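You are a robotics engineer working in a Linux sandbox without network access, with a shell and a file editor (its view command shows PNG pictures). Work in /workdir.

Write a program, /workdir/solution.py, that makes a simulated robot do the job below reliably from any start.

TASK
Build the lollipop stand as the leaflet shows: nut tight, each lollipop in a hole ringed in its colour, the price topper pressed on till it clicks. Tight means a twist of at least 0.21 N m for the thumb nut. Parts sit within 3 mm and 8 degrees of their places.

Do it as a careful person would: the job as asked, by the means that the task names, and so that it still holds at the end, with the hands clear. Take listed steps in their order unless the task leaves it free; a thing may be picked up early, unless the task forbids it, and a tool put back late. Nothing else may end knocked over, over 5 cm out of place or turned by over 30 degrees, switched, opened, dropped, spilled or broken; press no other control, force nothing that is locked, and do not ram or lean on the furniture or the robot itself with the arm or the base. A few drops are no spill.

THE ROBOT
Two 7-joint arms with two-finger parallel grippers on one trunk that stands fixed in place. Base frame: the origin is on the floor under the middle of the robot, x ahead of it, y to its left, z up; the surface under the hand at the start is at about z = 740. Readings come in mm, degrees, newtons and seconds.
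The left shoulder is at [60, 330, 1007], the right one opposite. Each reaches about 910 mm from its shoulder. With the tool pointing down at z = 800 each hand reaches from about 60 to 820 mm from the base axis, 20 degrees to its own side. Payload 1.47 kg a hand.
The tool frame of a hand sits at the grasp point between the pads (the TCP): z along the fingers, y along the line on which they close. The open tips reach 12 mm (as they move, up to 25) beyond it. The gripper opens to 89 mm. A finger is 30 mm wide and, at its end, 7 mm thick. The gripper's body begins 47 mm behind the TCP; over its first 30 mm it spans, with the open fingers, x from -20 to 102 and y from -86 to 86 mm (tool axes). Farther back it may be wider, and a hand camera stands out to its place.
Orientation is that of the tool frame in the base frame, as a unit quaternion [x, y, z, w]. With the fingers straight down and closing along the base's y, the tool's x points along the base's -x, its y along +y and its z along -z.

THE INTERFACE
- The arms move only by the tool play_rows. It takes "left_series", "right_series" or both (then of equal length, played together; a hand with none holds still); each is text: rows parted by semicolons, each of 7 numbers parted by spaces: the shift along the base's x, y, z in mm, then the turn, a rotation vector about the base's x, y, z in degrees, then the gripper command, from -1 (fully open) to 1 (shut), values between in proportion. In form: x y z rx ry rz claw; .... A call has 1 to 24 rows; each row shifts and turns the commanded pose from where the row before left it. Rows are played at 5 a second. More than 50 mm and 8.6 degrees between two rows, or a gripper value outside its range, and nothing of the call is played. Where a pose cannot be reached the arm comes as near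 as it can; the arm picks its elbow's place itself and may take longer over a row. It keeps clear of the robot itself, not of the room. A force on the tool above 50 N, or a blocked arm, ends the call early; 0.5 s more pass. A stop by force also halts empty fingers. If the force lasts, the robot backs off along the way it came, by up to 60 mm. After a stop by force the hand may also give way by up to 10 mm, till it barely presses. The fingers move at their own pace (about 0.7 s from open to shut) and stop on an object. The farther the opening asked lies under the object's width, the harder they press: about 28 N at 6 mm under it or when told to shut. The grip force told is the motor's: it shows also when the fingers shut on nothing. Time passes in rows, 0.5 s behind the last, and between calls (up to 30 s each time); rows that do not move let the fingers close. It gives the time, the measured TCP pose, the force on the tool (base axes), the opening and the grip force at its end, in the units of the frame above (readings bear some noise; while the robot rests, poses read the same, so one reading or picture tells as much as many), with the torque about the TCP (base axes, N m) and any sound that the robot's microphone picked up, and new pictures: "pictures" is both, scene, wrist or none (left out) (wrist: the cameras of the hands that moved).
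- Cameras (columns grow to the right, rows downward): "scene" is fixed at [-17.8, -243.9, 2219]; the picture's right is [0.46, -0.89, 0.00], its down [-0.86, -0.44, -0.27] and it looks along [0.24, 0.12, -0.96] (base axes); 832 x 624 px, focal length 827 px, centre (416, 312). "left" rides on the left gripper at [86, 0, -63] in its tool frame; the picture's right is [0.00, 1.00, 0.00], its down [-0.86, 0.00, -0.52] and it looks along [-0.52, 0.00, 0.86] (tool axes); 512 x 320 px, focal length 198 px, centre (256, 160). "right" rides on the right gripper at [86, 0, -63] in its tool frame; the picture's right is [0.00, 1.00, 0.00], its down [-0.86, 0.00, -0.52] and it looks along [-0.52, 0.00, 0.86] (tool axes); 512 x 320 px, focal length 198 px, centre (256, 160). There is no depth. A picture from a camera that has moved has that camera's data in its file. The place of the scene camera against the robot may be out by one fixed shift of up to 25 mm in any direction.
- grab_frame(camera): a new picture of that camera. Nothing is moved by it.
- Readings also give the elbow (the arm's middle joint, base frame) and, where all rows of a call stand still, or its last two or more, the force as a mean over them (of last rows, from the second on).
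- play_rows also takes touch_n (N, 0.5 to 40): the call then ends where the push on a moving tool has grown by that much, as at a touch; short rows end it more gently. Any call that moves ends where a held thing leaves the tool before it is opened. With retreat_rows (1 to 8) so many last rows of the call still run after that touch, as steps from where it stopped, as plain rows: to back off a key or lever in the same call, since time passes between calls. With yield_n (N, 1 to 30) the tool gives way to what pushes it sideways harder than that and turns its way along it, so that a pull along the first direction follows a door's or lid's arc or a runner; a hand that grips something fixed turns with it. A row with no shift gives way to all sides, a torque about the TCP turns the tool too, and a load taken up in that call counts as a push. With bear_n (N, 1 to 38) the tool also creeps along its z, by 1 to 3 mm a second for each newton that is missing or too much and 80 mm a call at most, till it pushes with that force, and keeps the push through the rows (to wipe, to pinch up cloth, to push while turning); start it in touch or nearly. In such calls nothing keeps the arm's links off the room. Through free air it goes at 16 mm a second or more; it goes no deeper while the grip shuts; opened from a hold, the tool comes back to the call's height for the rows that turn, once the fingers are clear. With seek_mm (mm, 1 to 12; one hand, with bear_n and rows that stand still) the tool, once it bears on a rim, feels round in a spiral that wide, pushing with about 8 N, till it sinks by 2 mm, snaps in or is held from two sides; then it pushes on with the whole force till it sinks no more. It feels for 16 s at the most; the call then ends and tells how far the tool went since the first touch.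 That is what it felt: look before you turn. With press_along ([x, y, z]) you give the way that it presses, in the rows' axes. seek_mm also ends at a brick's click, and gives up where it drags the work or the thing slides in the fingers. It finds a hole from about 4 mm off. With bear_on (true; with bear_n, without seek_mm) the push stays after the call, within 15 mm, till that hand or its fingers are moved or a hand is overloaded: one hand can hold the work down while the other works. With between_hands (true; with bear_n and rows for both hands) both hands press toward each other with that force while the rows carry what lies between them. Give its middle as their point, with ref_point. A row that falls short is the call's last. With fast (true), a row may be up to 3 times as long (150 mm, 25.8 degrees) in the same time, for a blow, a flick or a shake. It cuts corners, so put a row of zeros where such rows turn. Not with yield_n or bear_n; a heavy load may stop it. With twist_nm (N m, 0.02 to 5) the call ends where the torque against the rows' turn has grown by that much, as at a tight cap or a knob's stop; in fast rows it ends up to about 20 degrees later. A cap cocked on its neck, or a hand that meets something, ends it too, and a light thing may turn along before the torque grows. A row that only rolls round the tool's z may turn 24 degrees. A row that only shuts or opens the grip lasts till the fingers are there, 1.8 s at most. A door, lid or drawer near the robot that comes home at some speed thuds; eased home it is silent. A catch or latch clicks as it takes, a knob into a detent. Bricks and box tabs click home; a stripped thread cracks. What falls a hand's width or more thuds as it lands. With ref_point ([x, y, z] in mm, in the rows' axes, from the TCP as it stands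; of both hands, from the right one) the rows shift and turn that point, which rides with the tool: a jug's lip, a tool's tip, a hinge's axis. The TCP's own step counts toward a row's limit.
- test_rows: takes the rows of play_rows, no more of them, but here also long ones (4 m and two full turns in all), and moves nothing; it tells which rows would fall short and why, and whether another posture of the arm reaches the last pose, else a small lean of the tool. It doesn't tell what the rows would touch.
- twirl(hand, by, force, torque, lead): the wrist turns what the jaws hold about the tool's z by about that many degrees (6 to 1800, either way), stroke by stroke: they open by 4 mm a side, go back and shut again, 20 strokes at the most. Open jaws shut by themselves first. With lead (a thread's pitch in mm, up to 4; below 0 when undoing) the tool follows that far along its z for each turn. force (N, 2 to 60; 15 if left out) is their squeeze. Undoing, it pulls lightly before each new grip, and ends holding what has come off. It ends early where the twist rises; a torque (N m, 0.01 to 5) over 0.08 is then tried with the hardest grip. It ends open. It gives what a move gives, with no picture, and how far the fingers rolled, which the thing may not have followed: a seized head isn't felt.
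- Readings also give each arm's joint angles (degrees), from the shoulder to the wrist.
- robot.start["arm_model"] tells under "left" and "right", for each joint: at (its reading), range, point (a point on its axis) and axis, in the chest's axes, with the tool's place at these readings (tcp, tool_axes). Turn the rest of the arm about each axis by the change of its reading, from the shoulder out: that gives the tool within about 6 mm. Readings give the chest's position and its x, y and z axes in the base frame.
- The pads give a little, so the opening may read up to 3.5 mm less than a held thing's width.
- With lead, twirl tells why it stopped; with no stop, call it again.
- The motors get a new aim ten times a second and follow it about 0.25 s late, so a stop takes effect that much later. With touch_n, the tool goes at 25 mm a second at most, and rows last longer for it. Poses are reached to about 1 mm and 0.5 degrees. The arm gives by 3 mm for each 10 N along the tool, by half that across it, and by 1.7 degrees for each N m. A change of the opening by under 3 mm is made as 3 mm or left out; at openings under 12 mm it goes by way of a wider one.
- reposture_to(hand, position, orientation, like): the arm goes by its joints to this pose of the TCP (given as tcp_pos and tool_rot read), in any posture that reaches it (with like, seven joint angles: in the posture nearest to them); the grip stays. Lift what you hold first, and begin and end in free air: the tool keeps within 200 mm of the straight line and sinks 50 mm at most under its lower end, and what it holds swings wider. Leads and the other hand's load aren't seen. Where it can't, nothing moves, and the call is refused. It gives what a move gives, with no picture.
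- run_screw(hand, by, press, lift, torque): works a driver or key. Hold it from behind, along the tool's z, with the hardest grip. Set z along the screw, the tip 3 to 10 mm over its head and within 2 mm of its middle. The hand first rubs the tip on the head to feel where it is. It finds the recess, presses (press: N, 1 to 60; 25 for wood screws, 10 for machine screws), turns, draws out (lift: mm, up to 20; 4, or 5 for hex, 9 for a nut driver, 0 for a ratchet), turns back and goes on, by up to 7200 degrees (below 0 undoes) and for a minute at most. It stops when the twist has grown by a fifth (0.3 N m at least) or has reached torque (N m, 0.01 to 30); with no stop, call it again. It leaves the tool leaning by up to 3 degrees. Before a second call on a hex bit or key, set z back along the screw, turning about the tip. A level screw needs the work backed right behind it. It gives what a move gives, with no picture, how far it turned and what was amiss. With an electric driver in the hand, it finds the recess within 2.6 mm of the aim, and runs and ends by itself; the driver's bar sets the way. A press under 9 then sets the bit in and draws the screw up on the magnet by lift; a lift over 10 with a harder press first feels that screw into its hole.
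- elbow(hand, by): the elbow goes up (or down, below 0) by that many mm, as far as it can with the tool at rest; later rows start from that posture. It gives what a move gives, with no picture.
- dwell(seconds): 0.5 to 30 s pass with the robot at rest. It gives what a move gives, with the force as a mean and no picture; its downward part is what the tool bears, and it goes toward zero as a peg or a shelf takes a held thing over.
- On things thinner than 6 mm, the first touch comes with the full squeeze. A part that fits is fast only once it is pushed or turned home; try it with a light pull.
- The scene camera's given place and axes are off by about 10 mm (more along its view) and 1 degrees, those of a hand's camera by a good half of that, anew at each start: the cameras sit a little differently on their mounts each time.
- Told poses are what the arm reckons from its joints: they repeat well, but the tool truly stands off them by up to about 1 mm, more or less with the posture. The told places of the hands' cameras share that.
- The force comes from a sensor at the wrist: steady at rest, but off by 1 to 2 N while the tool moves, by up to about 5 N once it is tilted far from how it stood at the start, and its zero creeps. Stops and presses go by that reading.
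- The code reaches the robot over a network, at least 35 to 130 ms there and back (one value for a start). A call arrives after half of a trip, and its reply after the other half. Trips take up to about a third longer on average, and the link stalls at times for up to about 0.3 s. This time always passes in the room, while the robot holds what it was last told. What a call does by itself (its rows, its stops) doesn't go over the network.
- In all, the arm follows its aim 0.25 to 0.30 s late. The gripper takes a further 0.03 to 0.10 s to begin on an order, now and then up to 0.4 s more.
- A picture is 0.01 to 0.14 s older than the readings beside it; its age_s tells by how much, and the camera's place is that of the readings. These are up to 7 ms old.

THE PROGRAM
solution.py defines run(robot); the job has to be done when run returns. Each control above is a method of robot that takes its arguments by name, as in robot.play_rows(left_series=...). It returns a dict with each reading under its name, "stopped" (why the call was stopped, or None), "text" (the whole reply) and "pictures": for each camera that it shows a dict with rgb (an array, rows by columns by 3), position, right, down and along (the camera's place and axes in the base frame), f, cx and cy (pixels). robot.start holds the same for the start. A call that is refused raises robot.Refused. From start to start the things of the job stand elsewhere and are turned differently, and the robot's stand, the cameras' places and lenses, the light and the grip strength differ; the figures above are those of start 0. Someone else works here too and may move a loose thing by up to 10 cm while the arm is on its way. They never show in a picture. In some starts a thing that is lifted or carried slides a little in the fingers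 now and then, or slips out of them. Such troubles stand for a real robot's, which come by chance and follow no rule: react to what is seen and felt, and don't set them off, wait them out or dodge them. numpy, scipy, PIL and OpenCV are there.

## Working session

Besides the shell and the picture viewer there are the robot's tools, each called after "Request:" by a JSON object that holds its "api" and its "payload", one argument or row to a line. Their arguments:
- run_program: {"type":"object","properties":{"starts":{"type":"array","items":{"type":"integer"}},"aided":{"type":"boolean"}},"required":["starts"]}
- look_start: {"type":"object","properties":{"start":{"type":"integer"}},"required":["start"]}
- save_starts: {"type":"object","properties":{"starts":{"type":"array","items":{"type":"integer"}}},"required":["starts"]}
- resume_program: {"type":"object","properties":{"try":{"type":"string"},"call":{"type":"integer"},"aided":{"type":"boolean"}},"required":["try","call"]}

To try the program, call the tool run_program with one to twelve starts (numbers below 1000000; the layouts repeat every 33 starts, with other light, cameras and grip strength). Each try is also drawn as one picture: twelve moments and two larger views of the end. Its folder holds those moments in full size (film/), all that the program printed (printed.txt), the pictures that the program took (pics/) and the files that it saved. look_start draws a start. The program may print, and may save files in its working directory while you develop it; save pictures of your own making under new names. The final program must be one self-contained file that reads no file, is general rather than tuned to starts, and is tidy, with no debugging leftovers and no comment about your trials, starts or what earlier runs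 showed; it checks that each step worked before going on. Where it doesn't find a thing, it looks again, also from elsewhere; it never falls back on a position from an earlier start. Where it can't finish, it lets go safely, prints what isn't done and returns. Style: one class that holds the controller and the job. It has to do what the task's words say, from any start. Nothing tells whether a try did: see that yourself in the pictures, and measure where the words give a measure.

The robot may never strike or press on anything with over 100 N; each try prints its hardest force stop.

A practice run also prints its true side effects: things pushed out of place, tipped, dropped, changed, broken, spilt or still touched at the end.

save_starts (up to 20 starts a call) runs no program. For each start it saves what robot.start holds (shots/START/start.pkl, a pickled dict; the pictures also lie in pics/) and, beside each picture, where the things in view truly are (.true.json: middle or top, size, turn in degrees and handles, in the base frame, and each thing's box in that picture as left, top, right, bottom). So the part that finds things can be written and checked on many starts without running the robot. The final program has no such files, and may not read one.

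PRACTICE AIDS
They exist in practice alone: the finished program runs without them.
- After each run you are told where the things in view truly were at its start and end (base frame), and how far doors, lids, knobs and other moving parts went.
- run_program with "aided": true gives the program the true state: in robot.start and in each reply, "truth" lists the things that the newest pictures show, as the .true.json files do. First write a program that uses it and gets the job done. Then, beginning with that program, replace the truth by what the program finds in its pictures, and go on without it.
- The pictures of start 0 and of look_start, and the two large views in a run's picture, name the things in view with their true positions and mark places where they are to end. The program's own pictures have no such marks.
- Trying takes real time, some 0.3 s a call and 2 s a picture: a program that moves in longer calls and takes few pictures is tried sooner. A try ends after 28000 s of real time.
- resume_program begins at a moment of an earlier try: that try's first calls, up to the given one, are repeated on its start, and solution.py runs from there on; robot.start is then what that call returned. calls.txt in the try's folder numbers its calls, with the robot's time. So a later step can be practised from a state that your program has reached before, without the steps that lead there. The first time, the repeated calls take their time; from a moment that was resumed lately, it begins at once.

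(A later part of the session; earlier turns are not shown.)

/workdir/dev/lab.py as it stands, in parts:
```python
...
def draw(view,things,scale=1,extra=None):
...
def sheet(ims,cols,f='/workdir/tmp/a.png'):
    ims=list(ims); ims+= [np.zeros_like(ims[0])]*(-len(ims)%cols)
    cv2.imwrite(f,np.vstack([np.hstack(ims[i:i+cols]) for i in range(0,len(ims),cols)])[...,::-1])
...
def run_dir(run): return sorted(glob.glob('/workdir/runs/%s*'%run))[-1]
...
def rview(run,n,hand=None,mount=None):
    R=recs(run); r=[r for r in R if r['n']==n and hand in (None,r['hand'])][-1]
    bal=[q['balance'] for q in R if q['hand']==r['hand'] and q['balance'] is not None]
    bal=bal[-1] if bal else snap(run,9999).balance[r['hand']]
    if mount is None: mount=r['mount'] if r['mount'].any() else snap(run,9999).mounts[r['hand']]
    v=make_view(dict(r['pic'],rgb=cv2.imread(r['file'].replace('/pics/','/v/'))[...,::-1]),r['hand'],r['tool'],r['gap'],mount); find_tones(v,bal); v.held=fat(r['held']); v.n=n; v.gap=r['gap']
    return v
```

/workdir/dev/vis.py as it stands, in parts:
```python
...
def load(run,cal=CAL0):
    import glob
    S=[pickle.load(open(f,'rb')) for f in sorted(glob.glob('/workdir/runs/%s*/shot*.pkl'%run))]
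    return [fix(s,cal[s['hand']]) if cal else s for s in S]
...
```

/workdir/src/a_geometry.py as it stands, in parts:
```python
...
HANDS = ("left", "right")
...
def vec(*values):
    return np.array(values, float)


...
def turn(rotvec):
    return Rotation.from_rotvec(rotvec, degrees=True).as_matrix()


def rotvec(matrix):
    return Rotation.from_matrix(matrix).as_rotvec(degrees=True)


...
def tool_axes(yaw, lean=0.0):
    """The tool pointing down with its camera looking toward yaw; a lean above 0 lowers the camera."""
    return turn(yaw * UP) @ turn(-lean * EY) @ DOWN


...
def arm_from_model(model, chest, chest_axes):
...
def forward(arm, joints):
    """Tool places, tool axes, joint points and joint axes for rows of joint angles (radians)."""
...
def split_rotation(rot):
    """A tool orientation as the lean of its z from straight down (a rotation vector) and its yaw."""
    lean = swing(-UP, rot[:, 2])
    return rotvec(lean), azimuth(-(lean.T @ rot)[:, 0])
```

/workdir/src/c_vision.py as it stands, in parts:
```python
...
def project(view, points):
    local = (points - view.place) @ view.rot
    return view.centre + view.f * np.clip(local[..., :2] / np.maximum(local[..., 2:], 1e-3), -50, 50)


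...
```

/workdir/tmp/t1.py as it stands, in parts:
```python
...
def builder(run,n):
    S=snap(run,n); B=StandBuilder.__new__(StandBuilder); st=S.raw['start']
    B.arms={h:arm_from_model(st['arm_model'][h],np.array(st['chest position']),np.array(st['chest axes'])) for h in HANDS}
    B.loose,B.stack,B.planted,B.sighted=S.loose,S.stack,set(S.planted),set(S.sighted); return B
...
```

```bash
cd /workdir; cat > tmp/x.py <<'E'
exec(open('/workdir/tmp/t1.py').read())
import re
def track(arm,J,poses,W=np.ones(7),bias=None):
    q=np.radians(np.array([J],float)); out=[]
    for place,rot in poses:
        for _ in range(3):
            p,r,points,axes=forward(arm,q)
            e=np.hstack([(place-p)/300,np.radians(rotvec(rot@r.transpose(0,2,1)))])[0]
            jac=np.concatenate([np.cross(axes,p[:,None]-points)/300,axes],2)[0]
            q=q+W*(jac@np.linalg.solve(jac.T@(W[:,None]*jac)+1e-4*np.eye(6),e))
        out.append(np.degrees(q[0]))
    return np.array(out)
rows=[]
for run in ('028_start59','028_start57','028_start60'):
    B=builder(run,100); last={}
    for l in open(run_dir(run)+'/log.txt'):
        for h,J in re.findall(r' ([lr]) \[[^\]]*\] g[^J]*J(\[[^\]]*\])',l):
            h={'l':'left','r':'right'}[h]; J=np.array(eval(J),float)
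            if h in last and 'repost' not in l and 'twirl' not in l and np.abs(J-last[h]).max()>20:
                arm=B.arms[h]; P,R,_,_=forward(arm,np.radians(np.linspace(last[h],J,12)))
                yaws=np.unwrap([split_rotation(r)[1] for r in R],period=360)
                a,b=np.r_[split_rotation(R[0])[0],yaws[0]],np.r_[split_rotation(R[-1])[0],yaws[-1]]
                poses=[(P[0]+s*(P[-1]-P[0]),turn((a+s*(b-a))[:3])@tool_axes((a+s*(b-a))[3])) for s in np.linspace(0,1,20)]
                rows.append((arm,last[h],J,poses))
            last[h]=J
print(len(rows))
E=np.array([(J0[2],J1[2],track(arm,J0,poses)[-1][2]) for arm,J0,J1,poses in rows])
print(np.percentile(np.abs(E[:,1]-E[:,2]),[50,80,95]),np.percentile(np.abs(E[:,1]-E[:,0]),[50,80,95]),np.percentile(np.abs(E[:,1]),[50,80,95]))
print(E[::8])
E
python tmp/x.py
cat > tmp/y.py <<'E'
exec(open('/workdir/tmp/t1.py').read())
p=json.load(open('/workdir/runs/028_start59/pics/000_scene.json')); im=cv2.imread('/workdir/runs/028_start59/pics/000_scene.png')
print(p.keys())
E
python tmp/y.py; head -c 1500 runs/028_start59/pics/000_scene.json; ls shots | head -3
```

```text
615
[0.98 2.39 5.18] [18. 35. 60.] [31.  53.  83.9]
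[[ 13.    13.    13.03]
 [-47.   -50.   -49.42]
 [ -3.   -16.   -17.28]
 [ 23.    15.    15.  ]
 [  1.    21.    21.79]
 [ 32.    35.    36.16]
 [-14.    -4.    -3.71]
 [ 21.   -32.   -28.9 ]
 [ 32.    29.    29.62]
 [ 15.   -19.   -19.41]
 [117.    -2.    -2.05]
 [ 43.    42.    41.42]
 [ -9.   -27.   -26.5 ]
 [ 26.    13.    13.21]
 [  3.    26.    28.8 ]
 [ 37.    27.    29.41]
 [-32.   -10.   -11.68]
 [ 44.    30.    29.15]
 [ 12.    31.    31.66]
 [ 64.   132.   133.02]
 [-58.   -30.   -30.44]
 [ -1.    26.    31.33]
 [ 58.    50.    50.18]
 [  1.    13.    14.5 ]
 [ -6.   -14.   -15.62]
 [-15.    78.    89.49]
 [ -9.     0.    -0.11]
 [ 54.     2.   130.33]
 [ 23.    -4.    -3.65]
 [ 15.    -1.     0.44]
 [-33.   -47.   -46.24]
 [-37.   -26.   -25.58]
 [  0.    34.    35.85]
 [  1.    52.    55.31]
 [ 15.    40.    40.37]
 [ 68.    66.    65.53]
 [119.   130.   130.54]
 [ 45.     9.    11.93]
 [  0.    17.    19.15]
 [  9.    26.    28.46]
 [ 36.    43.    39.75]
 [ 49.    63.    61.71]
 [ 10.    -8.    -8.98]
 [ 34.   -12.    -8.92]
 [ 11.    18.    19.28]
 [-51.   -75.   -74.57]
 [  4.    -7.    -7.48]
 [-55.   -51.   -50.89]
 [-24.   -49.   -50.07]
 [ 20.     9.     8.85]
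 [  3.    23.    24.59]
 [-19.     1.     1.2 ]
 [ 57.    42.    41.98]
 [  6.    23.    25.71]
 [ 19.    43.    40.82]
 [ 42.    56.    63.26]
 [ 60.   132.   132.56]
 [ 62.   130.   130.75]
 [ 59.    77.    76.95]
 [ -1.    12.    11.94]
 [ 21.    41.    42.38]
 [ 22.    39.    39.03]
 [ 46.    57.    57.  ]
 [ 30.    46.    42.82]
 [ 36.     9.    10.56]
 [ 64.    59.    59.01]
 [ 19.    42.    44.28]
 [ 51.    43.    42.76]
 [ 44.    91.    90.96]
 [ 68.    36.    37.5 ]
 [  1.    47.    50.16]
 [ -6.    26.    27.32]
 [ 91.   129.   129.06]
 [ 46.    55.    54.36]
 [ 37.    49.    48.68]
 [  7.    23.    25.68]
 [ 45.    28.    26.72]]
dict_keys(['position', 'right', 'down', 'along', 'f', 'cx', 'cy', 'age_s'])
{"position": [89.9, -158.2, 2215.0], "right": [0.2119, -0.9773, 0.0], "down": [-0.9493, -0.2058, -0.2378], "along": [0.2324, 0.0504, -0.9713], "f": 857.2, "cx": 416.0, "cy": 312.0, "age_s": 0.023}0
1
10
```

```bash
cd /workdir; cat > tmp/y.py <<'E'
exec(open('/workdir/tmp/t1.py').read())
ims=[]
for s in (0,1,10,3):
    st=pickle.load(open(f'/workdir/shots/{s}/start.pkl','rb')); p=st['pictures']['scene']
    v=SimpleNamespace(place=np.array(p['position']),rot=np.array([p['right'],p['down'],p['along']]).T,f=p['f'],centre=vec(p['cx'],p['cy']))
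    im=cv2.resize(np.array(p['rgb'],np.uint8),None,fx=1,fy=1).copy()
    for h in HANDS:
        arm=arm_from_model(st['arm_model'][h],np.array(st['chest position']),np.array(st['chest axes']))
        place,rot,pts,ax=forward(arm,np.radians([st[h+'_joint angles']])); pts,ax=pts[0],ax[0]
        Q=project(v,np.r_[pts,place]).astype(int)
        for a,b in zip(Q,Q[1:]): cv2.line(im,tuple(map(int,a)),tuple(map(int,b)),(255,0,0),1)
        for k,c in ((-100,(0,0,255)),(100,(0,200,0))):
            for j in (3,5):
                a,b=project(v,np.array([pts[j],pts[j]+k*ax[j]])).astype(int); cv2.line(im,tuple(map(int,a)),tuple(map(int,b)),c,2)
    ims.append(im[180:,:])
sheet(ims,2)
E
python tmp/y.py
```

```text
(no output)
```

View /workdir/tmp/a.png

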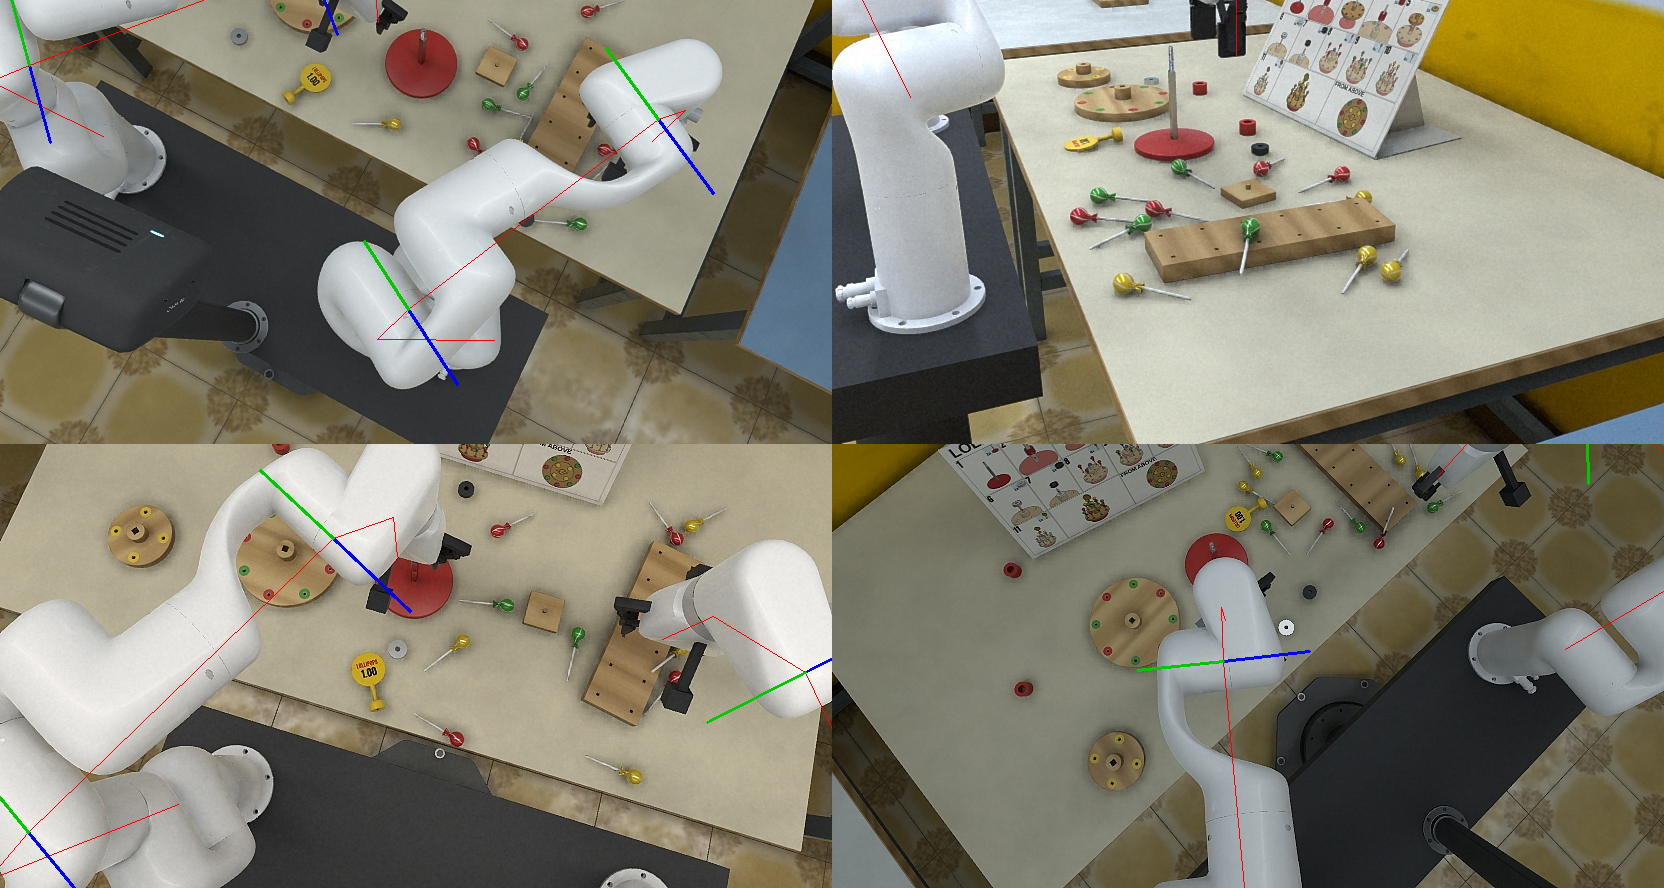

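```bash
cd /workdir; for s in 58 60 64 55 40 51; do echo "== $s"; grep -B9 "!! SETBACK" runs/028_start$s/log.txt | grep -v "^      \|F\[.*touch_n=4 " | sed -E 's/ F\[[^]]*\]//; s/ M\[[^]]*\]//' | cut -c1-260 | awk '{a[NR]=$0} /SETBACK/{ if ($0 !~ /slipped|did not close/) {for(i=NR-6;i<=NR;i++) print a[i]; print "--"}}'; done
```

```text
== 58
   313  671.5  r20  [pic] r [434.4,40.5,920.3] g24.8 J[-6,4,50,129,5,29,-21] e1297 
## aim_stick right [436.1  45.  794. ] [[ 0.5  0.9  0.2]
 [ 0.8 -0.5  0.3]
 [ 0.3  0.  -0.9]] @313
   314  673.0  r4  [pic] r [432.5,69.3,908.9] g24.8 J[-5,11,52,126,-8,28,-9] e1288 
   => aim_stick hole [436.1  45.  794. ] tip [-26.    0.9  95.2] head [-0.1  0.2 16.9] cpu0.1
!! SETBACK the red ring is not where it was
--
== 60
   410 test right hand would fall short: row 22, 23, 24 (row 22: the arm would meet the other arm; short by 31.0 mm and 2.0 degrees; no clear posture reaches the last pose from here; it does with the tool turned 
   411 test right hand would fall short: row 17, 18, 19, 20, 21, 22, 23, 24 (row 17: the arm would meet the other arm; short by 12.0 mm and 1.0 degrees; no clear posture reaches the last pose from here; it does w
   412 test right hand would fall short: row 21, 22, 23, 24 (row 21: the arm would meet the other arm; short by 10.0 mm and 0.0 degrees; no clear posture reaches the last pose from here; it does with the tool tur
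   413 test right hand would fall short: row 19, 20, 21, 22, 23, 24 (row 19: the arm would meet the other arm; short by 26.0 mm and 2.0 degrees; no clear posture reaches the last pose from here; it does with the 
   414 test right hand would fall short: row 21, 22, 23, 24 (row 21: the arm would meet the other arm; short by 53.0 mm and 3.0 degrees; no clear posture reaches the last pose from here; it does with the tool tur
   415 test right hand would fall short: row 18, 19, 20, 21, 22, 23, 24 (row 18: the arm would meet the other arm; short by 26.0 mm and 2.0 degrees; no clear posture reaches the last pose from here; it does with 
!! SETBACK the right hand finds no way to where it is needed
--
## pick green[ 700.8 -172.2  752.5] az-174 el-7 s0.63 grasp(right [ 658.5 -177.   766.5] lean[0. 0. 0.] yaw-174 o26 w4.0 c0.3) @473
   475  933.1  r11   l [311.2,559.2,1040.8] g38.1 J[-68,-29,21,130,10,78,-17] e1286 
   477  936.7  r14  [pic] r [658.9,-175.1,840.9] g46.5 J[-12,41,35,87,-26,60,23] e1198 
   478  938.7  r1   r [658.6,-176.0,841.4] g30.7 J[-12,41,35,87,-26,60,22] e1199 
   479  939.5  r1   r [662.4,-175.1,807.6] g41.2 J[-10,44,33,87,-28,56,24] e1186 
   480  940.6  r9 touch_n=5  r [665.5,-174.4,806.8] g31.3 J[-10,44,32,87,-28,55,24] e1185 stopped in row 3 (right hand): TOUCH
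!! SETBACK the fingers met something on their way to the green
--
== 64
   322 test left hand would fall short: row 21, 22, 23, 24 (row 21: the arm would meet the other arm; short by 17.0 mm and 3.0 degrees; no clear posture reaches the last pose from here; it does with the tool turn
   323 test left hand would fall short: row 19, 22, 23, 24 (row 19: the arm is stretched; short by 5.0 mm and 1.0 degrees; no clear posture reaches the last pose from here; it does with the tool turned by [-15.0,
   324 test left hand would fall short: row 19, 20, 21, 22, 23, 24 (row 19: the arm would meet the other arm; short by 8.0 mm and 1.0 degrees; no clear posture reaches the last pose from here; it does with the to
   325 test left hand would fall short: row 19, 20, 22, 23, 24 (row 19: the arm is stretched; short by 42.0 mm and 8.0 degrees; no clear posture reaches the last pose from here; it does with the tool turned by [-
   326 test left hand would fall short: row 21, 22, 23, 24 (row 21: the arm would meet the robot's body; short by 32.0 mm and 5.0 degrees; no clear posture reaches the last pose from here; it does with the tool t
   327 test left hand would fall short: row 18, 19, 20, 22, 23, 24 (row 18: the arm is stretched; short by 6.0 mm and 1.0 degrees; no clear posture reaches the last pose from here; it does with the tool turned by
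!! SETBACK the left hand finds no way to where it is needed
--
   352  653.2  r8 touch_n=4  r [461.3,-160.6,870.9] g44.7 J[-70,8,78,139,49,46,60] e1295 
   353  654.2  r1   r [461.3,-160.7,870.9] g24.9 J[-70,8,78,139,49,46,60] e1295 
   354  655.3  r1   l [460.5,-108.2,844.7] g26.1 J[-25,57,67,120,-50,16,-24] e1149 
   355  656.8  r3   l [460.5,-68.7,889.6] g26.1 J[-38,57,78,125,-48,23,-27] e1158 
   357  661.0  r17   l [310.7,561.1,1040.8] g26.1 J[-148,53,130,128,-37,92,30] e1212 
REFUSED reposture_to reposture_to was refused (it found no way there; nothing moved) {'hand': 'left', 'position': '[310.0, 560.0, 1040.0]', 'like': '[-42.64095857783025, -27.34698145971609, 0.0, 130.85066468459843, 0.0017346099961059736, 76.48557327755861, -7.
!! SETBACK reposture_to was refused (it found no way there; nothing moved)
--
== 55
   271  678.7  r7 touch_n=4  l [461.6,309.1,870.5] g44.8 J[-26,5,9,134,44,64,45] e1295 
   272  680.0  r1   l [461.2,308.9,870.4] g24.8 J[-26,5,9,134,44,64,45] e1295 
   273  681.0  r1   r [460.8,260.0,841.0] g25.9 J[14,52,45,96,-11,14,-43] e1159 
   274  682.4  r3   r [460.7,219.8,886.3] g25.9 J[4,44,52,105,-8,16,-44] e1194 
   277  687.9  r19   r [312.2,-559.0,1038.5] g25.9 J[-155,47,133,129,-32,87,25] e1234 
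REFUSED reposture_to reposture_to was refused (it found no way there; nothing moved) {'hand': 'right', 'position': '[310.0, -560.0, 1040.0]', 'like': '[-42.609851778804426, -27.34342657778612, 0.0, 130.85730173502918, -0.0068734273049813055, 76.4794906846746, 
!! SETBACK reposture_to was refused (it found no way there; nothing moved)
--
== 40
   671 test left hand would fall short: row 20, 21, 22, 23, 24 (row 20: the arm would meet the other arm; short by 38.0 mm and 1.0 degrees; no clear posture reaches the last pose from here; it does with the tool 
   672 test left hand would fall short: row 16, 17, 18, 19, 20, 21, 22, 23, 24 (row 16: the arm would meet the other arm; short by 23.0 mm and 1.0 degrees; no clear posture reaches the last pose from here; it doe
   673 test left hand would fall short: row 16, 17, 18, 19, 20, 21, 22, 23, 24 (row 16: the arm would meet the other arm; short by 15.0 mm and 0.0 degrees; no clear posture reaches the last pose from here; it doe
   674 test left hand would fall short: row 17, 18, 19, 20, 21, 22, 23, 24 (row 17: the arm would meet the other arm; short by 3.0 mm and 0.0 degrees; no clear posture reaches the last pose from here; it does wit
   675 test left hand would fall short: row 20, 21, 22, 23, 24 (row 20: the arm would meet the other arm; short by 41.0 mm and 2.0 degrees; no clear posture reaches the last pose from here; it does with the tool 
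   676 test left hand would fall short: row 17, 18, 19, 20, 21, 22, 23, 24 (row 17: the arm would meet the other arm; short by 38.0 mm and 2.0 degrees; no clear posture reaches the last pose from here; it does wi
!! SETBACK the left hand finds no way to where it is needed
--
   789 test left hand would fall short: row 18, 19, 20, 21, 22, 23, 24 (row 18: the arm would meet the other arm; short by 13.0 mm and 3.0 degrees; no clear posture reaches the last pose from here; it does with t
   790 test left hand would fall short: row 15, 16, 17, 18, 19, 20, 21, 22, 23, 24 (row 15: the arm would meet the other arm; short by 59.0 mm and 15.0 degrees; no clear posture reaches the last pose from here; i
   791 test left hand would fall short: row 14, 15, 16, 17, 18, 19, 20, 21, 22, 23, 24 (row 14: the arm would meet the robot's body; short by 8.0 mm and 2.0 degrees; no clear posture reaches the last pose from he
   792 test left hand would fall short: row 14, 15, 16, 17, 18, 19, 20, 21, 22, 23, 24 (row 14: the arm would meet the other arm; short by 8.0 mm and 2.0 degrees; no clear posture reaches the last pose from here;
   793 test left hand would fall short: row 18, 19, 20, 21, 22, 23, 24 (row 18: the arm would meet the other arm; short by 20.0 mm and 4.0 degrees; no clear posture reaches the last pose from here; it does with t
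   794 test left hand would fall short: row 13, 14, 15, 16, 17, 18, 19, 20, 21, 22, 23, 24 (row 13: the arm would meet the robot's body; short by 8.0 mm and 2.0 degrees; no clear posture reaches the last pose fro
!! SETBACK the left hand finds no way to where it is needed
--
== 51
   346  735.6  r3   r [390.7,63.2,781.0] g3.6 J[54,24,-4,118,4,38,88] e1253 
   347  737.6  r7 touch_n=2.5  r [390.5,63.4,766.3] g3.6 J[54,26,-4,118,4,36,87] e1247 stopped in row 7 (right hand): TOUCH
   348  738.6  r1   r [390.4,63.4,766.2] g22.0 J[54,26,-4,118,4,36,87] e1247 
   349  739.9  r3   r [390.6,62.9,841.6] g22.0 J[54,17,-4,117,2,46,88] e1271 
   => lay_down [] cpu0.1
   => relocate [] cpu2.1
!! SETBACK no hand can bring the red to the stand
--
```

```bash
cd /workdir; f(){ grep -v " test " runs/028_start$1/log.txt | awk -v a=$2 -v b=$3 '/^ +[0-9]+ /{n=$1} n>=a&&n<=b' | grep -v "^      \|=> survey" | sed -E 's/ F\[[^]]*\]//g; s/ M\[[^]]*\]//g' | cut -c1-200; echo ======; }; f 60 362 424; f 64 280 336; f 64 357 372; f 40 622 680;  f 40 730 800
```

```text
   366  793.0  r15   r [309.7,-560.5,1039.6] g24.8 J[-42,-27,-1,131,0,76,-8] e1292 
!! SETBACK the right hand finds no way to where it is needed
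# free_hands @415
   416  801.7  r1   l [312.6,559.7,1039.5] g50.5 J[-61,-28,16,130,7,77,-14] e1289 
## lay_down right @416
   418  806.0  r16   r [676.3,-522.9,842.5] g24.8 J[-38,60,12,56,34,86,-119] e1109 
   419  807.4  r3   r [676.2,-523.1,782.0] g24.8 J[-38,66,12,55,33,82,-122] e1080 
   420  809.4  r7 touch_n=2.5  r [676.0,-523.3,769.1] g24.8 J[-38,68,12,54,33,81,-123] e1072 stopped in row 7 (right hand): TOUCH
   421  810.4  r1   r [676.1,-523.3,769.1] g42.5 J[-38,68,12,54,33,81,-123] e1072 
   422  811.6  r3   r [676.1,-523.1,842.9] g42.5 J[-39,60,13,55,33,86,-119] e1108 
   => lay_down [] cpu0.3
   424  815.7  r16   r [309.4,-559.2,1039.0] g42.5 J[-40,-28,-2,131,-1,76,-7] e1291 
# survey @424
======
   328  598.6  r1   l [309.8,560.0,1040.3] g50.1 J[-43,-27,0,131,0,77,-8] e1292 
   329  599.9  r1   r [310.5,-559.5,1040.8] g40.8 J[-61,-28,14,130,7,77,-14] e1289 
# survey @329
   330  603.9  r13  [pic] l [470.8,100.2,1010.2] g88.8 J[-57,-42,82,114,12,67,76] e1230 r [469.9,-499.6,1010.6] g88.5 J[-40,-7,3,122,34,70,-105] e1304 
   331  605.8  r6  [pic] l [471.1,290.2,1010.3] g88.8 J[-48,-41,57,137,8,52,58] e1247 r [469.2,-309.4,1010.7] g88.5 J[-31,-25,18,138,43,60,-89] e1294 
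   332  607.9  r6  [pic] l [471.2,480.4,1010.3] g88.8 J[-56,-31,40,143,0,37,39] e1279 r [468.9,-119.4,1010.7] g88.5 J[-21,-26,39,137,49,47,-67] e1289 
   333  612.0  r17  [pic] l [569.5,560.5,1010.7] g88.8 J[-52,18,18,93,27,74,-102] e1271 r [569.0,-39.9,1011.0] g88.5 J[-90,-58,95,80,28,82,73] e1161 
   334  614.7  r6  [pic] l [569.7,369.8,1010.0] g88.8 J[-41,0,25,115,35,61,-92] e1300 r [568.6,-228.7,1010.9] g88.5 J[-82,-50,83,110,25,63,56] e1199 
   335  617.4  r6  [pic] l [569.9,181.0,1010.6] g88.8 J[-29,-4,37,121,36,47,-73] e1302 r [568.6,-418.9,1011.0] g88.5 J[-93,-42,79,122,24,47,37] e1233 
# plant red @335
## pick red[ 268.9 -206.3  752.5] az-128 el-7 s0.77 grasp(left [ 242.4 -239.7  766.5] lean[0. 0. 0.] yaw-128 o26 w4.0 c2.2) @335
======
   357  661.0  r17   l [310.7,561.1,1040.8] g26.1 J[-148,53,130,128,-37,92,30] e1212 
REFUSED reposture_to reposture_to was refused (it found no way there; nothing moved) {'hand': 'left', 'position': '[310.0, 560.0, 1040.0]', 'like': '[-42.64095857783025, -27.34698145971609, 0.0, 130.8
!! SETBACK reposture_to was refused (it found no way there; nothing moved)
# free_hands @357
   358  662.2  r1   l [310.6,559.8,1040.8] g40.8 J[-148,53,131,128,-37,92,30] e1212 
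   359  665.9 reposture_to r0   l [310.2,559.8,1040.3] g40.8 J[-43,-27,0,131,0,77,-8] e1292 
## lay_down right @359
   361  672.7  r24   r [627.0,-400.4,853.5] g24.9 J[-59,85,73,62,-11,94,-97] e1019 
   362  673.6  r1   r [633.7,-410.0,853.5] g24.9 J[-56,87,74,54,-12,98,-105] e1010 
   363  674.8  r3   r [633.5,-410.8,792.2] g24.9 J[-53,92,71,49,-13,98,-110] e982 
   364  676.9  r7 touch_n=2.5  r [633.8,-410.7,772.1] g24.9 J[-52,93,70,46,-14,98,-112] e972 
   365  677.9  r1   r [633.8,-410.7,771.9] g43.2 J[-52,94,70,46,-14,98,-112] e971 
   366  679.2  r3   r [634.0,-410.5,847.5] g43.2 J[-56,88,74,54,-12,98,-105] e1006 
   => lay_down [] cpu1.3
   368  683.8  r19   r [306.7,-560.8,1042.3] g43.2 J[-161,44,136,129,-29,86,21] e1245 
   369  689.1 reposture_to r0   r [309.7,-559.7,1040.2] g43.2 J[-43,-27,1,131,0,77,-8] e1291 
# survey @369
   370  692.4  r13  [pic] l [469.6,100.0,1008.7] g88.8 J[-56,-42,81,114,12,67,75] e1229 r [470.8,-500.1,1010.4] g88.5 J[-22,-7,-14,122,32,70,-104] e1304 
   371  694.4  r6  [pic] l [469.6,290.5,1009.3] g88.8 J[-47,-41,57,137,8,52,58] e1248 r [471.2,-309.5,1009.5] g88.5 J[-14,-23,4,139,36,56,-84] e1297 
   372  696.5  r6  [pic] l [469.4,480.6,1009.2] g88.8 J[-56,-31,40,143,1,37,38] e1279 r [470.5,-119.9,1010.1] g88.5 J[-4,-21,23,138,40,42,-60] e1298 
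======
   677 1090.7  r1   l [311.3,557.8,1038.8] g43.9 J[-55,-28,10,131,5,77,-12] e1290 
   678 1092.5  r1   r [309.4,-558.9,1039.7] g50.1 J[-63,-29,16,131,8,77,-16] e1288 
# survey @678
   679 1095.7  r13  [pic] l [470.3,98.3,1008.5] g88.8 J[-60,-55,79,113,25,71,66] e1185 r [469.2,-499.3,1009.1] g88.8 J[-45,-7,7,122,34,70,-106] e1304 
   680 1097.5  r6  [pic] l [470.7,288.1,1008.5] g88.8 J[-56,-51,62,136,22,55,47] e1210 r [468.3,-309.2,1009.4] g88.8 J[-35,-26,21,139,45,61,-91] e1292 
======
   795 1146.2  r1   l [309.7,557.6,1038.8] g49.7 J[-81,-33,30,130,16,79,-23] e1278 
   796 1147.8  r1   r [308.6,-559.2,1040.5] g88.8 J[-80,-33,29,130,16,79,-23] e1279 
# survey @796
   797 1151.0  r13  [pic] l [469.6,97.0,1008.5] g88.8 J[-68,-78,69,110,47,85,50] e1086 r [468.8,-499.6,1010.3] g88.8 J[-62,-8,23,122,36,72,-108] e1304 
   798 1152.9  r6  [pic] l [469.3,288.0,1008.9] g88.8 J[-70,-75,64,134,47,70,28] e1105 r [467.9,-309.8,1010.2] g88.8 J[-50,-29,33,138,50,66,-95] e1285 
   799 1154.9  r6  [pic] l [469.7,477.9,1009.7] g88.8 J[-88,-60,62,139,49,53,4] e1173 r [468.4,-119.2,1010.3] g88.8 J[-42,-36,53,136,62,58,-75] e1262 
   800 1159.0  r17  [pic] l [568.8,558.0,1009.3] g88.8 J[-90,35,71,94,-2,70,-83] e1237 r [567.7,-39.4,1010.3] g88.8 J[-90,-71,81,79,44,89,65] e1112 
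======
```

```bash
cd /workdir; f(){ grep -v "^      \|=> survey" runs/028_start$1/log.txt | awk -v a=$2 -v b=$3 '/^ +[0-9]+ /{n=$1} n>=a&&n<=b' | awk '/ test /{c++; if(c>2) next} !/ test /{c=0} 1' | sed -E 's/ F\[[^]]*\]//g; s/ M\[[^]]*\]//g' | cut -c1-170; echo ======; }; f 60 322 366; f 64 236 285;  f 40 575 630
```

```text
   322 test right hand would fall short: row 17, 18, 19, 20 (row 17: the arm would meet the other arm; short by 15.0 mm and 3.0 degrees; no clear posture reaches the last
   323 test right hand would fall short: row 17, 18 (row 17: the arm would meet the other arm; short by 19.0 mm and 4.0 degrees; no clear posture reaches the last pose fr
   366  793.0  r15   r [309.7,-560.5,1039.6] g24.8 J[-42,-27,-1,131,0,76,-8] e1292 
======
   236 test left hand would fall short: row 20, 21 (row 20: the arm would meet the other arm; short by 38.0 mm and 8.0 degrees; no clear posture reaches the last pose fro
   237 test left hand would fall short: row 21 (row 21: the arm would meet the other arm; short by 25.0 mm and 5.0 degrees; no clear posture reaches the last pose from he
======
   575 1069.9  r1   r [501.6,-31.6,946.8] g38.0 J[-81,-45,96,101,44,77,65] e1209 
   576 1071.3  r4  [pic] r [502.4,-31.6,992.2] g38.0 J[-82,-43,93,96,41,82,66] e1219 
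# plant yellow @576
## relocate yellow[ 275.7 -358.2  752.5] az76 el-6 s0.71 (left,right) @576
### pick yellow[ 275.7 -358.2  752.5] az76 el-6 s0.71 grasp(left [ 258.  -358.7  774.9] lean[  0.6 -24.    0. ] yaw-179 o33 w25.0 c10.7) @576
   578 1078.8  r13   r [309.4,-558.9,1039.7] g38.0 J[-63,-29,16,131,8,77,-16] e1288 
   579 test left hand would fall short: row 18, 19, 20, 21 (row 18: the arm would meet the other arm; short by 22.0 mm and 1.0 degrees; no clear posture reaches the last 
   580 test left hand would fall short: row 18, 19, 20, 21 (row 18: the arm would meet the other arm; short by 22.0 mm and 1.0 degrees; no clear posture reaches the last 
======
```

```bash
cd /workdir; f(){ grep -v "^      \|=> survey\| test " runs/028_start$1/log.txt | grep -B$2 -m$3 "finds no way" | tail -$4 | sed -E 's/ F\[[^]]*\]//g; s/ M\[[^]]*\]//g' | cut -c1-170; echo ======; }; f 60 16 1 17; f 64 6 1 7;  f 40 8 2 18; grep -h "^#* *\(pick\|relocate\|lay_down\)\|SETBACK" runs/028_start40/log.txt | sed -n '/@576/,/@9[0-9][0-9]/p' | cut -c1-170 | head -20;  grep -h "^#* *\(pick\|relocate\|lay_down\)\|SETBACK" runs/028_start51/log.txt | awk -F@ '$2>200&&$2<400||/SETB/' | cut -c1-170 | head -40
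```

```text
   304  762.6  r1   l [585.3,186.9,882.4] g38.4 J[-31,30,54,106,-30,59,110] e1246 
   305  764.0  r4  [pic] l [585.5,187.1,927.4] g38.4 J[-32,26,56,102,-25,64,108] e1258 
# plant red @305
## relocate red[ 372.  -366.   752.5] az158 el-7 s0.65 (left,right) @305
### pick red[ 372.  -366.   752.5] az158 el-7 s0.65 grasp(right [ 379.5 -369.1  774.7] lean[ 7.7 18.5  0. ] yaw-98 o33 w25.0 c6.5) @305
   307  770.6  r11   l [312.8,559.8,1039.6] g38.4 J[-61,-28,16,130,7,77,-14] e1290 
   309  774.5  r16  [pic] r [378.7,-369.0,849.0] g44.0 J[-13,-2,4,139,5,63,-95] e1302 
   310  776.0  r1   r [378.6,-369.2,849.1] g32.9 J[-13,-2,4,139,5,63,-95] e1302 
   311  776.8  r1   r [379.5,-369.3,807.0] g32.9 J[-13,3,4,141,5,56,-96] e1297 
   312  778.8  r7 touch_n=5  r [378.9,-369.4,774.6] g32.9 J[-13,8,4,142,5,50,-96] e1290 
   313  779.8  r1   r [378.8,-369.4,774.6] g24.8 J[-13,8,4,142,5,50,-96] e1290 
   314  780.8  r2   r [378.4,-369.3,786.4] g24.8 J[-13,6,3,142,5,52,-96] e1293 
   315  782.0  r3   r [378.7,-369.1,849.6] g24.8 J[-13,-3,3,139,5,63,-95] e1302 
   => pick ['red[ 0.4  0.6 23.4] az-75 el28 s0.72'] cpu0.1
### lay_down right (left,right) @315
   366  793.0  r15   r [309.7,-560.5,1039.6] g24.8 J[-42,-27,-1,131,0,76,-8] e1292 
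!! SETBACK the right hand finds no way to where it is needed
======
   225  573.1  r1   l [608.4,200.9,882.0] g38.1 J[-115,-39,117,102,38,63,-11] e1220 
   226  574.5  r4  [pic] l [609.2,200.7,926.7] g38.1 J[-114,-36,113,98,35,68,-9] e1230 
# plant red @226
## pick red[ 269.2 -206.4  752.5] az-128 el-7 s0.70 grasp(left [ 241.3 -241.6  769.1] lean[ 9.4 -7.5  0. ] yaw52 o26 w4.0 c1.7) @226
   228  579.4  r11   l [308.9,560.1,1040.8] g44.1 J[-84,-34,32,130,18,80,-25] e1275 
   229  581.0 reposture_to r0   l [309.9,560.1,1039.9] g44.1 J[-43,-27,0,131,0,77,-8] e1292 
!! SETBACK the left hand finds no way to where it is needed
======
   574 1069.0  r11 touch_n=3  r [501.5,-31.6,946.8] g24.8 J[-81,-45,96,101,44,77,65] e1209 stopped in row 9 (right hand): TOUCH
   575 1069.9  r1   r [501.6,-31.6,946.8] g38.0 J[-81,-45,96,101,44,77,65] e1209 
   576 1071.3  r4  [pic] r [502.4,-31.6,992.2] g38.0 J[-82,-43,93,96,41,82,66] e1219 
# plant yellow @576
## relocate yellow[ 275.7 -358.2  752.5] az76 el-6 s0.71 (left,right) @576
### pick yellow[ 275.7 -358.2  752.5] az76 el-6 s0.71 grasp(left [ 258.  -358.7  774.9] lean[  0.6 -24.    0. ] yaw-179 o33 w25.0 c10.7) @576
   578 1078.8  r13   r [309.4,-558.9,1039.7] g38.0 J[-63,-29,16,131,8,77,-16] e1288 
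!! SETBACK the left hand finds no way to where it is needed
--
   690 1120.9  r17  [pic] r [299.8,-323.9,887.4] g88.8 J[-26,-49,28,166,24,62,-108] e1235 
   692 1123.4  r9  [pic] r [317.1,-362.3,887.5] g88.8 J[-44,-47,38,162,30,62,-62] e1237 
   694 1127.0  r15  [pic] r [306.1,-385.9,887.2] g88.8 J[-67,-62,52,161,46,75,28] e1171 
   => look_closer yellow[ 275.7 -358.1  752.5] az76 el-7 s0.70 cpu0.4
   696 1129.7  r6   r [309.4,-559.1,1040.4] g88.8 J[-81,-32,30,130,16,79,-23] e1279 
# plant yellow @696
## relocate yellow[ 275.7 -358.1  752.5] az76 el-7 s0.70 (left,right) @696
### pick yellow[ 275.7 -358.1  752.5] az76 el-7 s0.70 grasp(left [ 258.3 -356.6  773.9] lean[  0.8 -24.9   0. ] yaw-15 o33 w25.0 c10.4) @696
!! SETBACK the left hand finds no way to where it is needed
======
## relocate yellow[ 275.7 -358.2  752.5] az76 el-6 s0.71 (left,right) @576
### pick yellow[ 275.7 -358.2  752.5] az76 el-6 s0.71 grasp(left [ 258.  -358.7  774.9] lean[  0.6 -24.    0. ] yaw-179 o33 w25.0 c10.7) @576
!! SETBACK the left hand finds no way to where it is needed
## relocate yellow[ 275.7 -358.1  752.5] az76 el-7 s0.70 (left,right) @696
### pick yellow[ 275.7 -358.1  752.5] az76 el-7 s0.70 grasp(left [ 258.3 -356.6  773.9] lean[  0.8 -24.9   0. ] yaw-15 o33 w25.0 c10.4) @696
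!! SETBACK the left hand finds no way to where it is needed
## relocate yellow[ 275.8 -358.1  752.5] az76 el-7 s0.70 (left,right) @816
### pick yellow[ 275.8 -358.1  752.5] az76 el-7 s0.70 grasp(right [ 271.9 -365.8  775.6] lean[22.   7.3  0. ] yaw169 o33 w25.0 c11.0) @816
### lay_down right (left,right) @831
## pick yellow[ 375.5 -219.7  752.5] az96 el-7 s0.63 grasp(left [ 371.1 -177.3  766.5] lean[0. 0. 0.] yaw96 o26 w4.0 c0.3) @837
## pick topper[ 426.1 -490.   749.2] az78 el12 s0.72 grasp(right [ 426.9 -486.1  768.7] lean[11.8 -2.4  0. ] yaw78 o44 w25.0 c0.5) @872
## relocate red[ 442.6 -114.1  752.5] az155 el-7 s0.56 (left,right) @234
### pick red[ 442.6 -114.1  752.5] az155 el-7 s0.56 grasp(right [ 448.9 -110.7  776.1] lean[ 8.5 18.1  0. ] yaw-80 o33 w25.0 c7.2) @234
### lay_down right (left,right) @245
## relocate red[425.1  40.7 752.5] az148 el-7 s0.61 (left,right) @251
### pick red[425.1  40.7 752.5] az148 el-7 s0.61 grasp(right [389.1  63.5 766.5] lean[0. 0. 0.] yaw148 o26 w4.0 c-0.0) @251
### lay_down right (left,right) @259
## relocate red[421.8  36.7 752.5] az140 el-7 s0.81 (left,right) @265
### pick red[421.8  36.7 752.5] az140 el-7 s0.81 grasp(right [389.2  64.3 766.5] lean[0. 0. 0.] yaw140 o26 w4.0 c-0.0) @265
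### lay_down right (left,right) @273
## relocate red[422.4  37.5 752.5] az140 el-7 s0.83 (left,right) @279
### pick red[422.4  37.5 752.5] az140 el-7 s0.83 grasp(right [389.8  65.  766.5] lean[0. 0. 0.] yaw140 o26 w4.0 c-0.0) @279
### lay_down right (left,right) @287
## relocate red[421.7  37.4 752.5] az140 el-7 s0.83 (left,right) @293
### pick red[421.7  37.4 752.5] az140 el-7 s0.83 grasp(right [389.1  64.9 766.5] lean[0. 0. 0.] yaw-40 o26 w4.0 c-0.0) @293
### lay_down right (left,right) @301
## relocate red[361.9  87.8 752.5] az-40 el-7 s0.61 (left,right) @307
### pick red[361.9  87.8 752.5] az-40 el-7 s0.61 grasp(right [394.6  60.4 766.5] lean[0. 0. 0.] yaw-40 o26 w4.0 c-0.0) @307
### lay_down right (left,right) @315
## relocate red[423.5  35.7 752.5] az140 el-7 s0.89 (left,right) @321
### pick red[423.5  35.7 752.5] az140 el-7 s0.89 grasp(right [390.9  63.2 766.5] lean[0. 0. 0.] yaw140 o26 w4.0 c-0.0) @321
### lay_down right (left,right) @329
## relocate red[423.1  35.9 752.5] az140 el-7 s0.83 (left,right) @335
### pick red[423.1  35.9 752.5] az140 el-7 s0.83 grasp(right [390.6  63.4 766.5] lean[0. 0. 0.] yaw140 o26 w4.0 c-0.0) @335
### lay_down right (left,right) @343
!! SETBACK no hand can bring the red to the stand
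## pick red[423.8  36.9 752.5] az140 el-7 s0.78 grasp(right [391.1  64.3 766.5] lean[0. 0. 0.] yaw-40 o26 w4.0 c6.0) @361
## pick green[ 727.1 -301.6  752.5] az137 el-7 s0.58 grasp(right [ 695.9 -272.6  766.5] lean[0. 0. 0.] yaw137 o26 w4.0 c0.3) @399
```

```bash
cd /workdir; grep -v " test " runs/028_start60/log.txt | awk '/^ +[0-9]+ /{n=$1} n>=430&&n<=492' | grep -v "r[0-9]* touch_n=[34]\|aim_stick\|^ \[" | tail -42 | sed -E 's/ J\[[^]]*\] e[0-9]+//g' | cut -c1-200; cat > tmp/x.py <<'E'
exec(open('/workdir/tmp/t1.py').read())
B=builder('028_start60',473)
v=rview('028_start60',477); ims=[draw(v,B.loose,1.5)]
B=builder('028_start58',314)
for n in (313,314):
    v=rview('028_start58',n); ims.append(draw(v,B.stack[2:3],1.5))
v=rview('028_start59',644); ims.append(draw(v,builder('028_start59',640).loose,1.5))
sheet(ims,2)
E
python tmp/x.py
```

```text
   450  890.3  r1   r [642.3,-479.1,768.7] g4.0 F[0.1,-0.3,-0.3] 
   451  892.1  r2   r [642.8,-479.2,779.6] g4.0 F[0.3,0.0,-0.9] 
   452  893.3  r3   r [642.3,-478.8,842.3] g4.0 F[0.1,-0.2,-1.4] 
   => pick ['red[40.9 -0.  25.3] az180 el-5 s0.58'] cpu0.1
## hand_over right -20 pose([  5.1  -0.  -14.1] lean[  0. 160.   0.] yaw180) @452
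   454  897.8  r18   r [398.7,52.5,852.8] g4.0 F[-0.1,-0.3,-0.9] 
   456  900.7  r11   l [398.8,135.0,904.1] g45.3 F[-2.0,-0.6,0.3] 
   457  901.8  r2  [pic] l [398.6,136.1,904.1] g45.3 F[-1.9,-0.3,0.1] M[0.04,-0.2,0.19] r [399.1,52.1,853.0] g4.0 F[-0.1,-0.6,-0.7] M[0.12,-0.02,-0.02] 
   458  902.6  r1   l [401.8,130.7,894.4] g45.3 F[-1.9,-0.3,0.1] 
   460  905.8  r1   l [399.8,110.4,867.5] g24.8 F[-4.3,-0.1,0.6] 
   461  907.0  r1   r [398.7,51.9,853.2] g26.0 F[0.4,0.1,-0.7] 
   462  908.2  r3   r [398.8,15.2,901.5] g26.0 F[-0.2,0.0,-0.4] 
   464  912.4  r17   r [308.4,-561.2,1038.7] g26.0 F[0.1,-0.1,-0.2] 
   => hand_over ['red[ 0.  0. 15.] az180 el70 s0.58'] cpu0.4
   466  917.7  r19  [pic] l [486.5,134.2,920.7] g24.8 F[-1.7,-0.2,0.0] 
   467  919.0  r3  [pic] l [486.9,112.9,908.9] g24.8 F[-1.8,-0.6,-0.1] 
   468  920.0  r2   l [487.3,133.3,901.9] g24.8 F[-1.3,-1.0,-0.4] 
   469  921.0  r2   l [487.1,134.2,896.4] g24.8 F[-1.4,-0.5,0.1] 
   470  922.0  r2   l [487.4,133.0,896.3] g24.8 F[-1.7,-0.5,0.1] 
   472  925.8  r1   l [486.9,132.7,876.0] g38.1 F[-3.4,-0.5,1.5] 
   473  927.2  r4  [pic] l [487.2,133.7,920.7] g38.1 F[-1.7,-0.5,0.2] 
# plant green @473
## pick green[ 700.8 -172.2  752.5] az-174 el-7 s0.63 grasp(right [ 658.5 -177.   766.5] lean[0. 0. 0.] yaw-174 o26 w4.0 c0.3) @473
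   475  933.1  r11   l [311.2,559.2,1040.8] g38.1 F[-1.5,-0.7,0.4] 
   477  936.7  r14  [pic] r [658.9,-175.1,840.9] g46.5 F[0.9,0.6,2.4] 
   478  938.7  r1   r [658.6,-176.0,841.4] g30.7 F[1.2,0.0,2.8] 
   479  939.5  r1   r [662.4,-175.1,807.6] g41.2 F[4.3,-1.0,12.0] 
   480  940.6  r9 touch_n=5  r [665.5,-174.4,806.8] g31.3 F[-0.2,-0.3,-0.8] M[0.05,-0.03,0.01] stopped in row 3 (right hand): TOUCH
!! SETBACK the fingers met something on their way to the green
# free_hands @480
   481  942.4  r1   l [310.3,560.6,1040.8] g49.9 F[-1.5,-0.4,-0.2] 
   482  943.4  r1   r [664.2,-175.0,806.7] g47.7 F[0.3,-0.2,-0.7] 
   483  944.6  r3   r [664.5,-174.6,849.9] g46.5 F[0.2,-0.2,-1.0] 
   485  948.1  r13   r [312.0,-559.5,1038.9] g46.5 F[0.3,-0.1,-0.4] 
# survey @485
   486  951.4  r13  [pic] l [470.0,99.7,1010.7] g88.7 F[-1.7,-0.4,0.1] M[0.04,-0.21,-0.09] r [472.5,-499.2,1009.4] g88.7 F[0.0,-0.3,-0.8] M[0.09,-0.04,0.01] 
   487  953.4  r6  [pic] l [469.3,290.8,1011.0] g88.7 F[-1.6,-0.6,0.0] M[0.07,-0.2,-0.06] r [471.6,-309.8,1009.1] g88.7 F[0.2,-0.3,-0.5] M[0.08,0.01,0.04] 
   488  955.4  r6  [pic] l [469.6,481.0,1011.4] g88.7 F[-1.5,-0.2,-0.1] M[0.04,-0.19,-0.07] r [472.0,-119.5,1009.6] g88.7 F[0.0,-0.5,-0.5] M[0.09,-0.03,0.04] 
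   489  959.5  r17  [pic] l [569.3,560.6,1010.8] g88.7 F[-1.9,-0.4,0.2] M[0.05,-0.22,0.17] r [571.0,-40.0,1009.3] g88.7 F[0.0,0.2,-0.6] M[-0.09,-0.01,0.01] 
   490  961.5  r6  [pic] l [569.5,369.9,1011.1] g88.7 F[-1.8,-0.6,0.1] M[0.08,-0.23,0.15] r [571.2,-229.7,1008.9] g88.7 F[0.1,0.0,-0.3] M[-0.05,0.01,0.01] 
   491  963.5  r6  [pic] l [568.9,180.2,1011.5] g88.7 F[-1.8,-0.3,0.0] M[0.04,-0.22,0.14] r [571.3,-419.7,1008.9] g88.7 F[0.2,-0.1,-0.6] M[-0.05,0.01,0.01] 
## look_closer right green[ 702.9 -180.9  752.5] az-178 el-7 s0.59 @491
```

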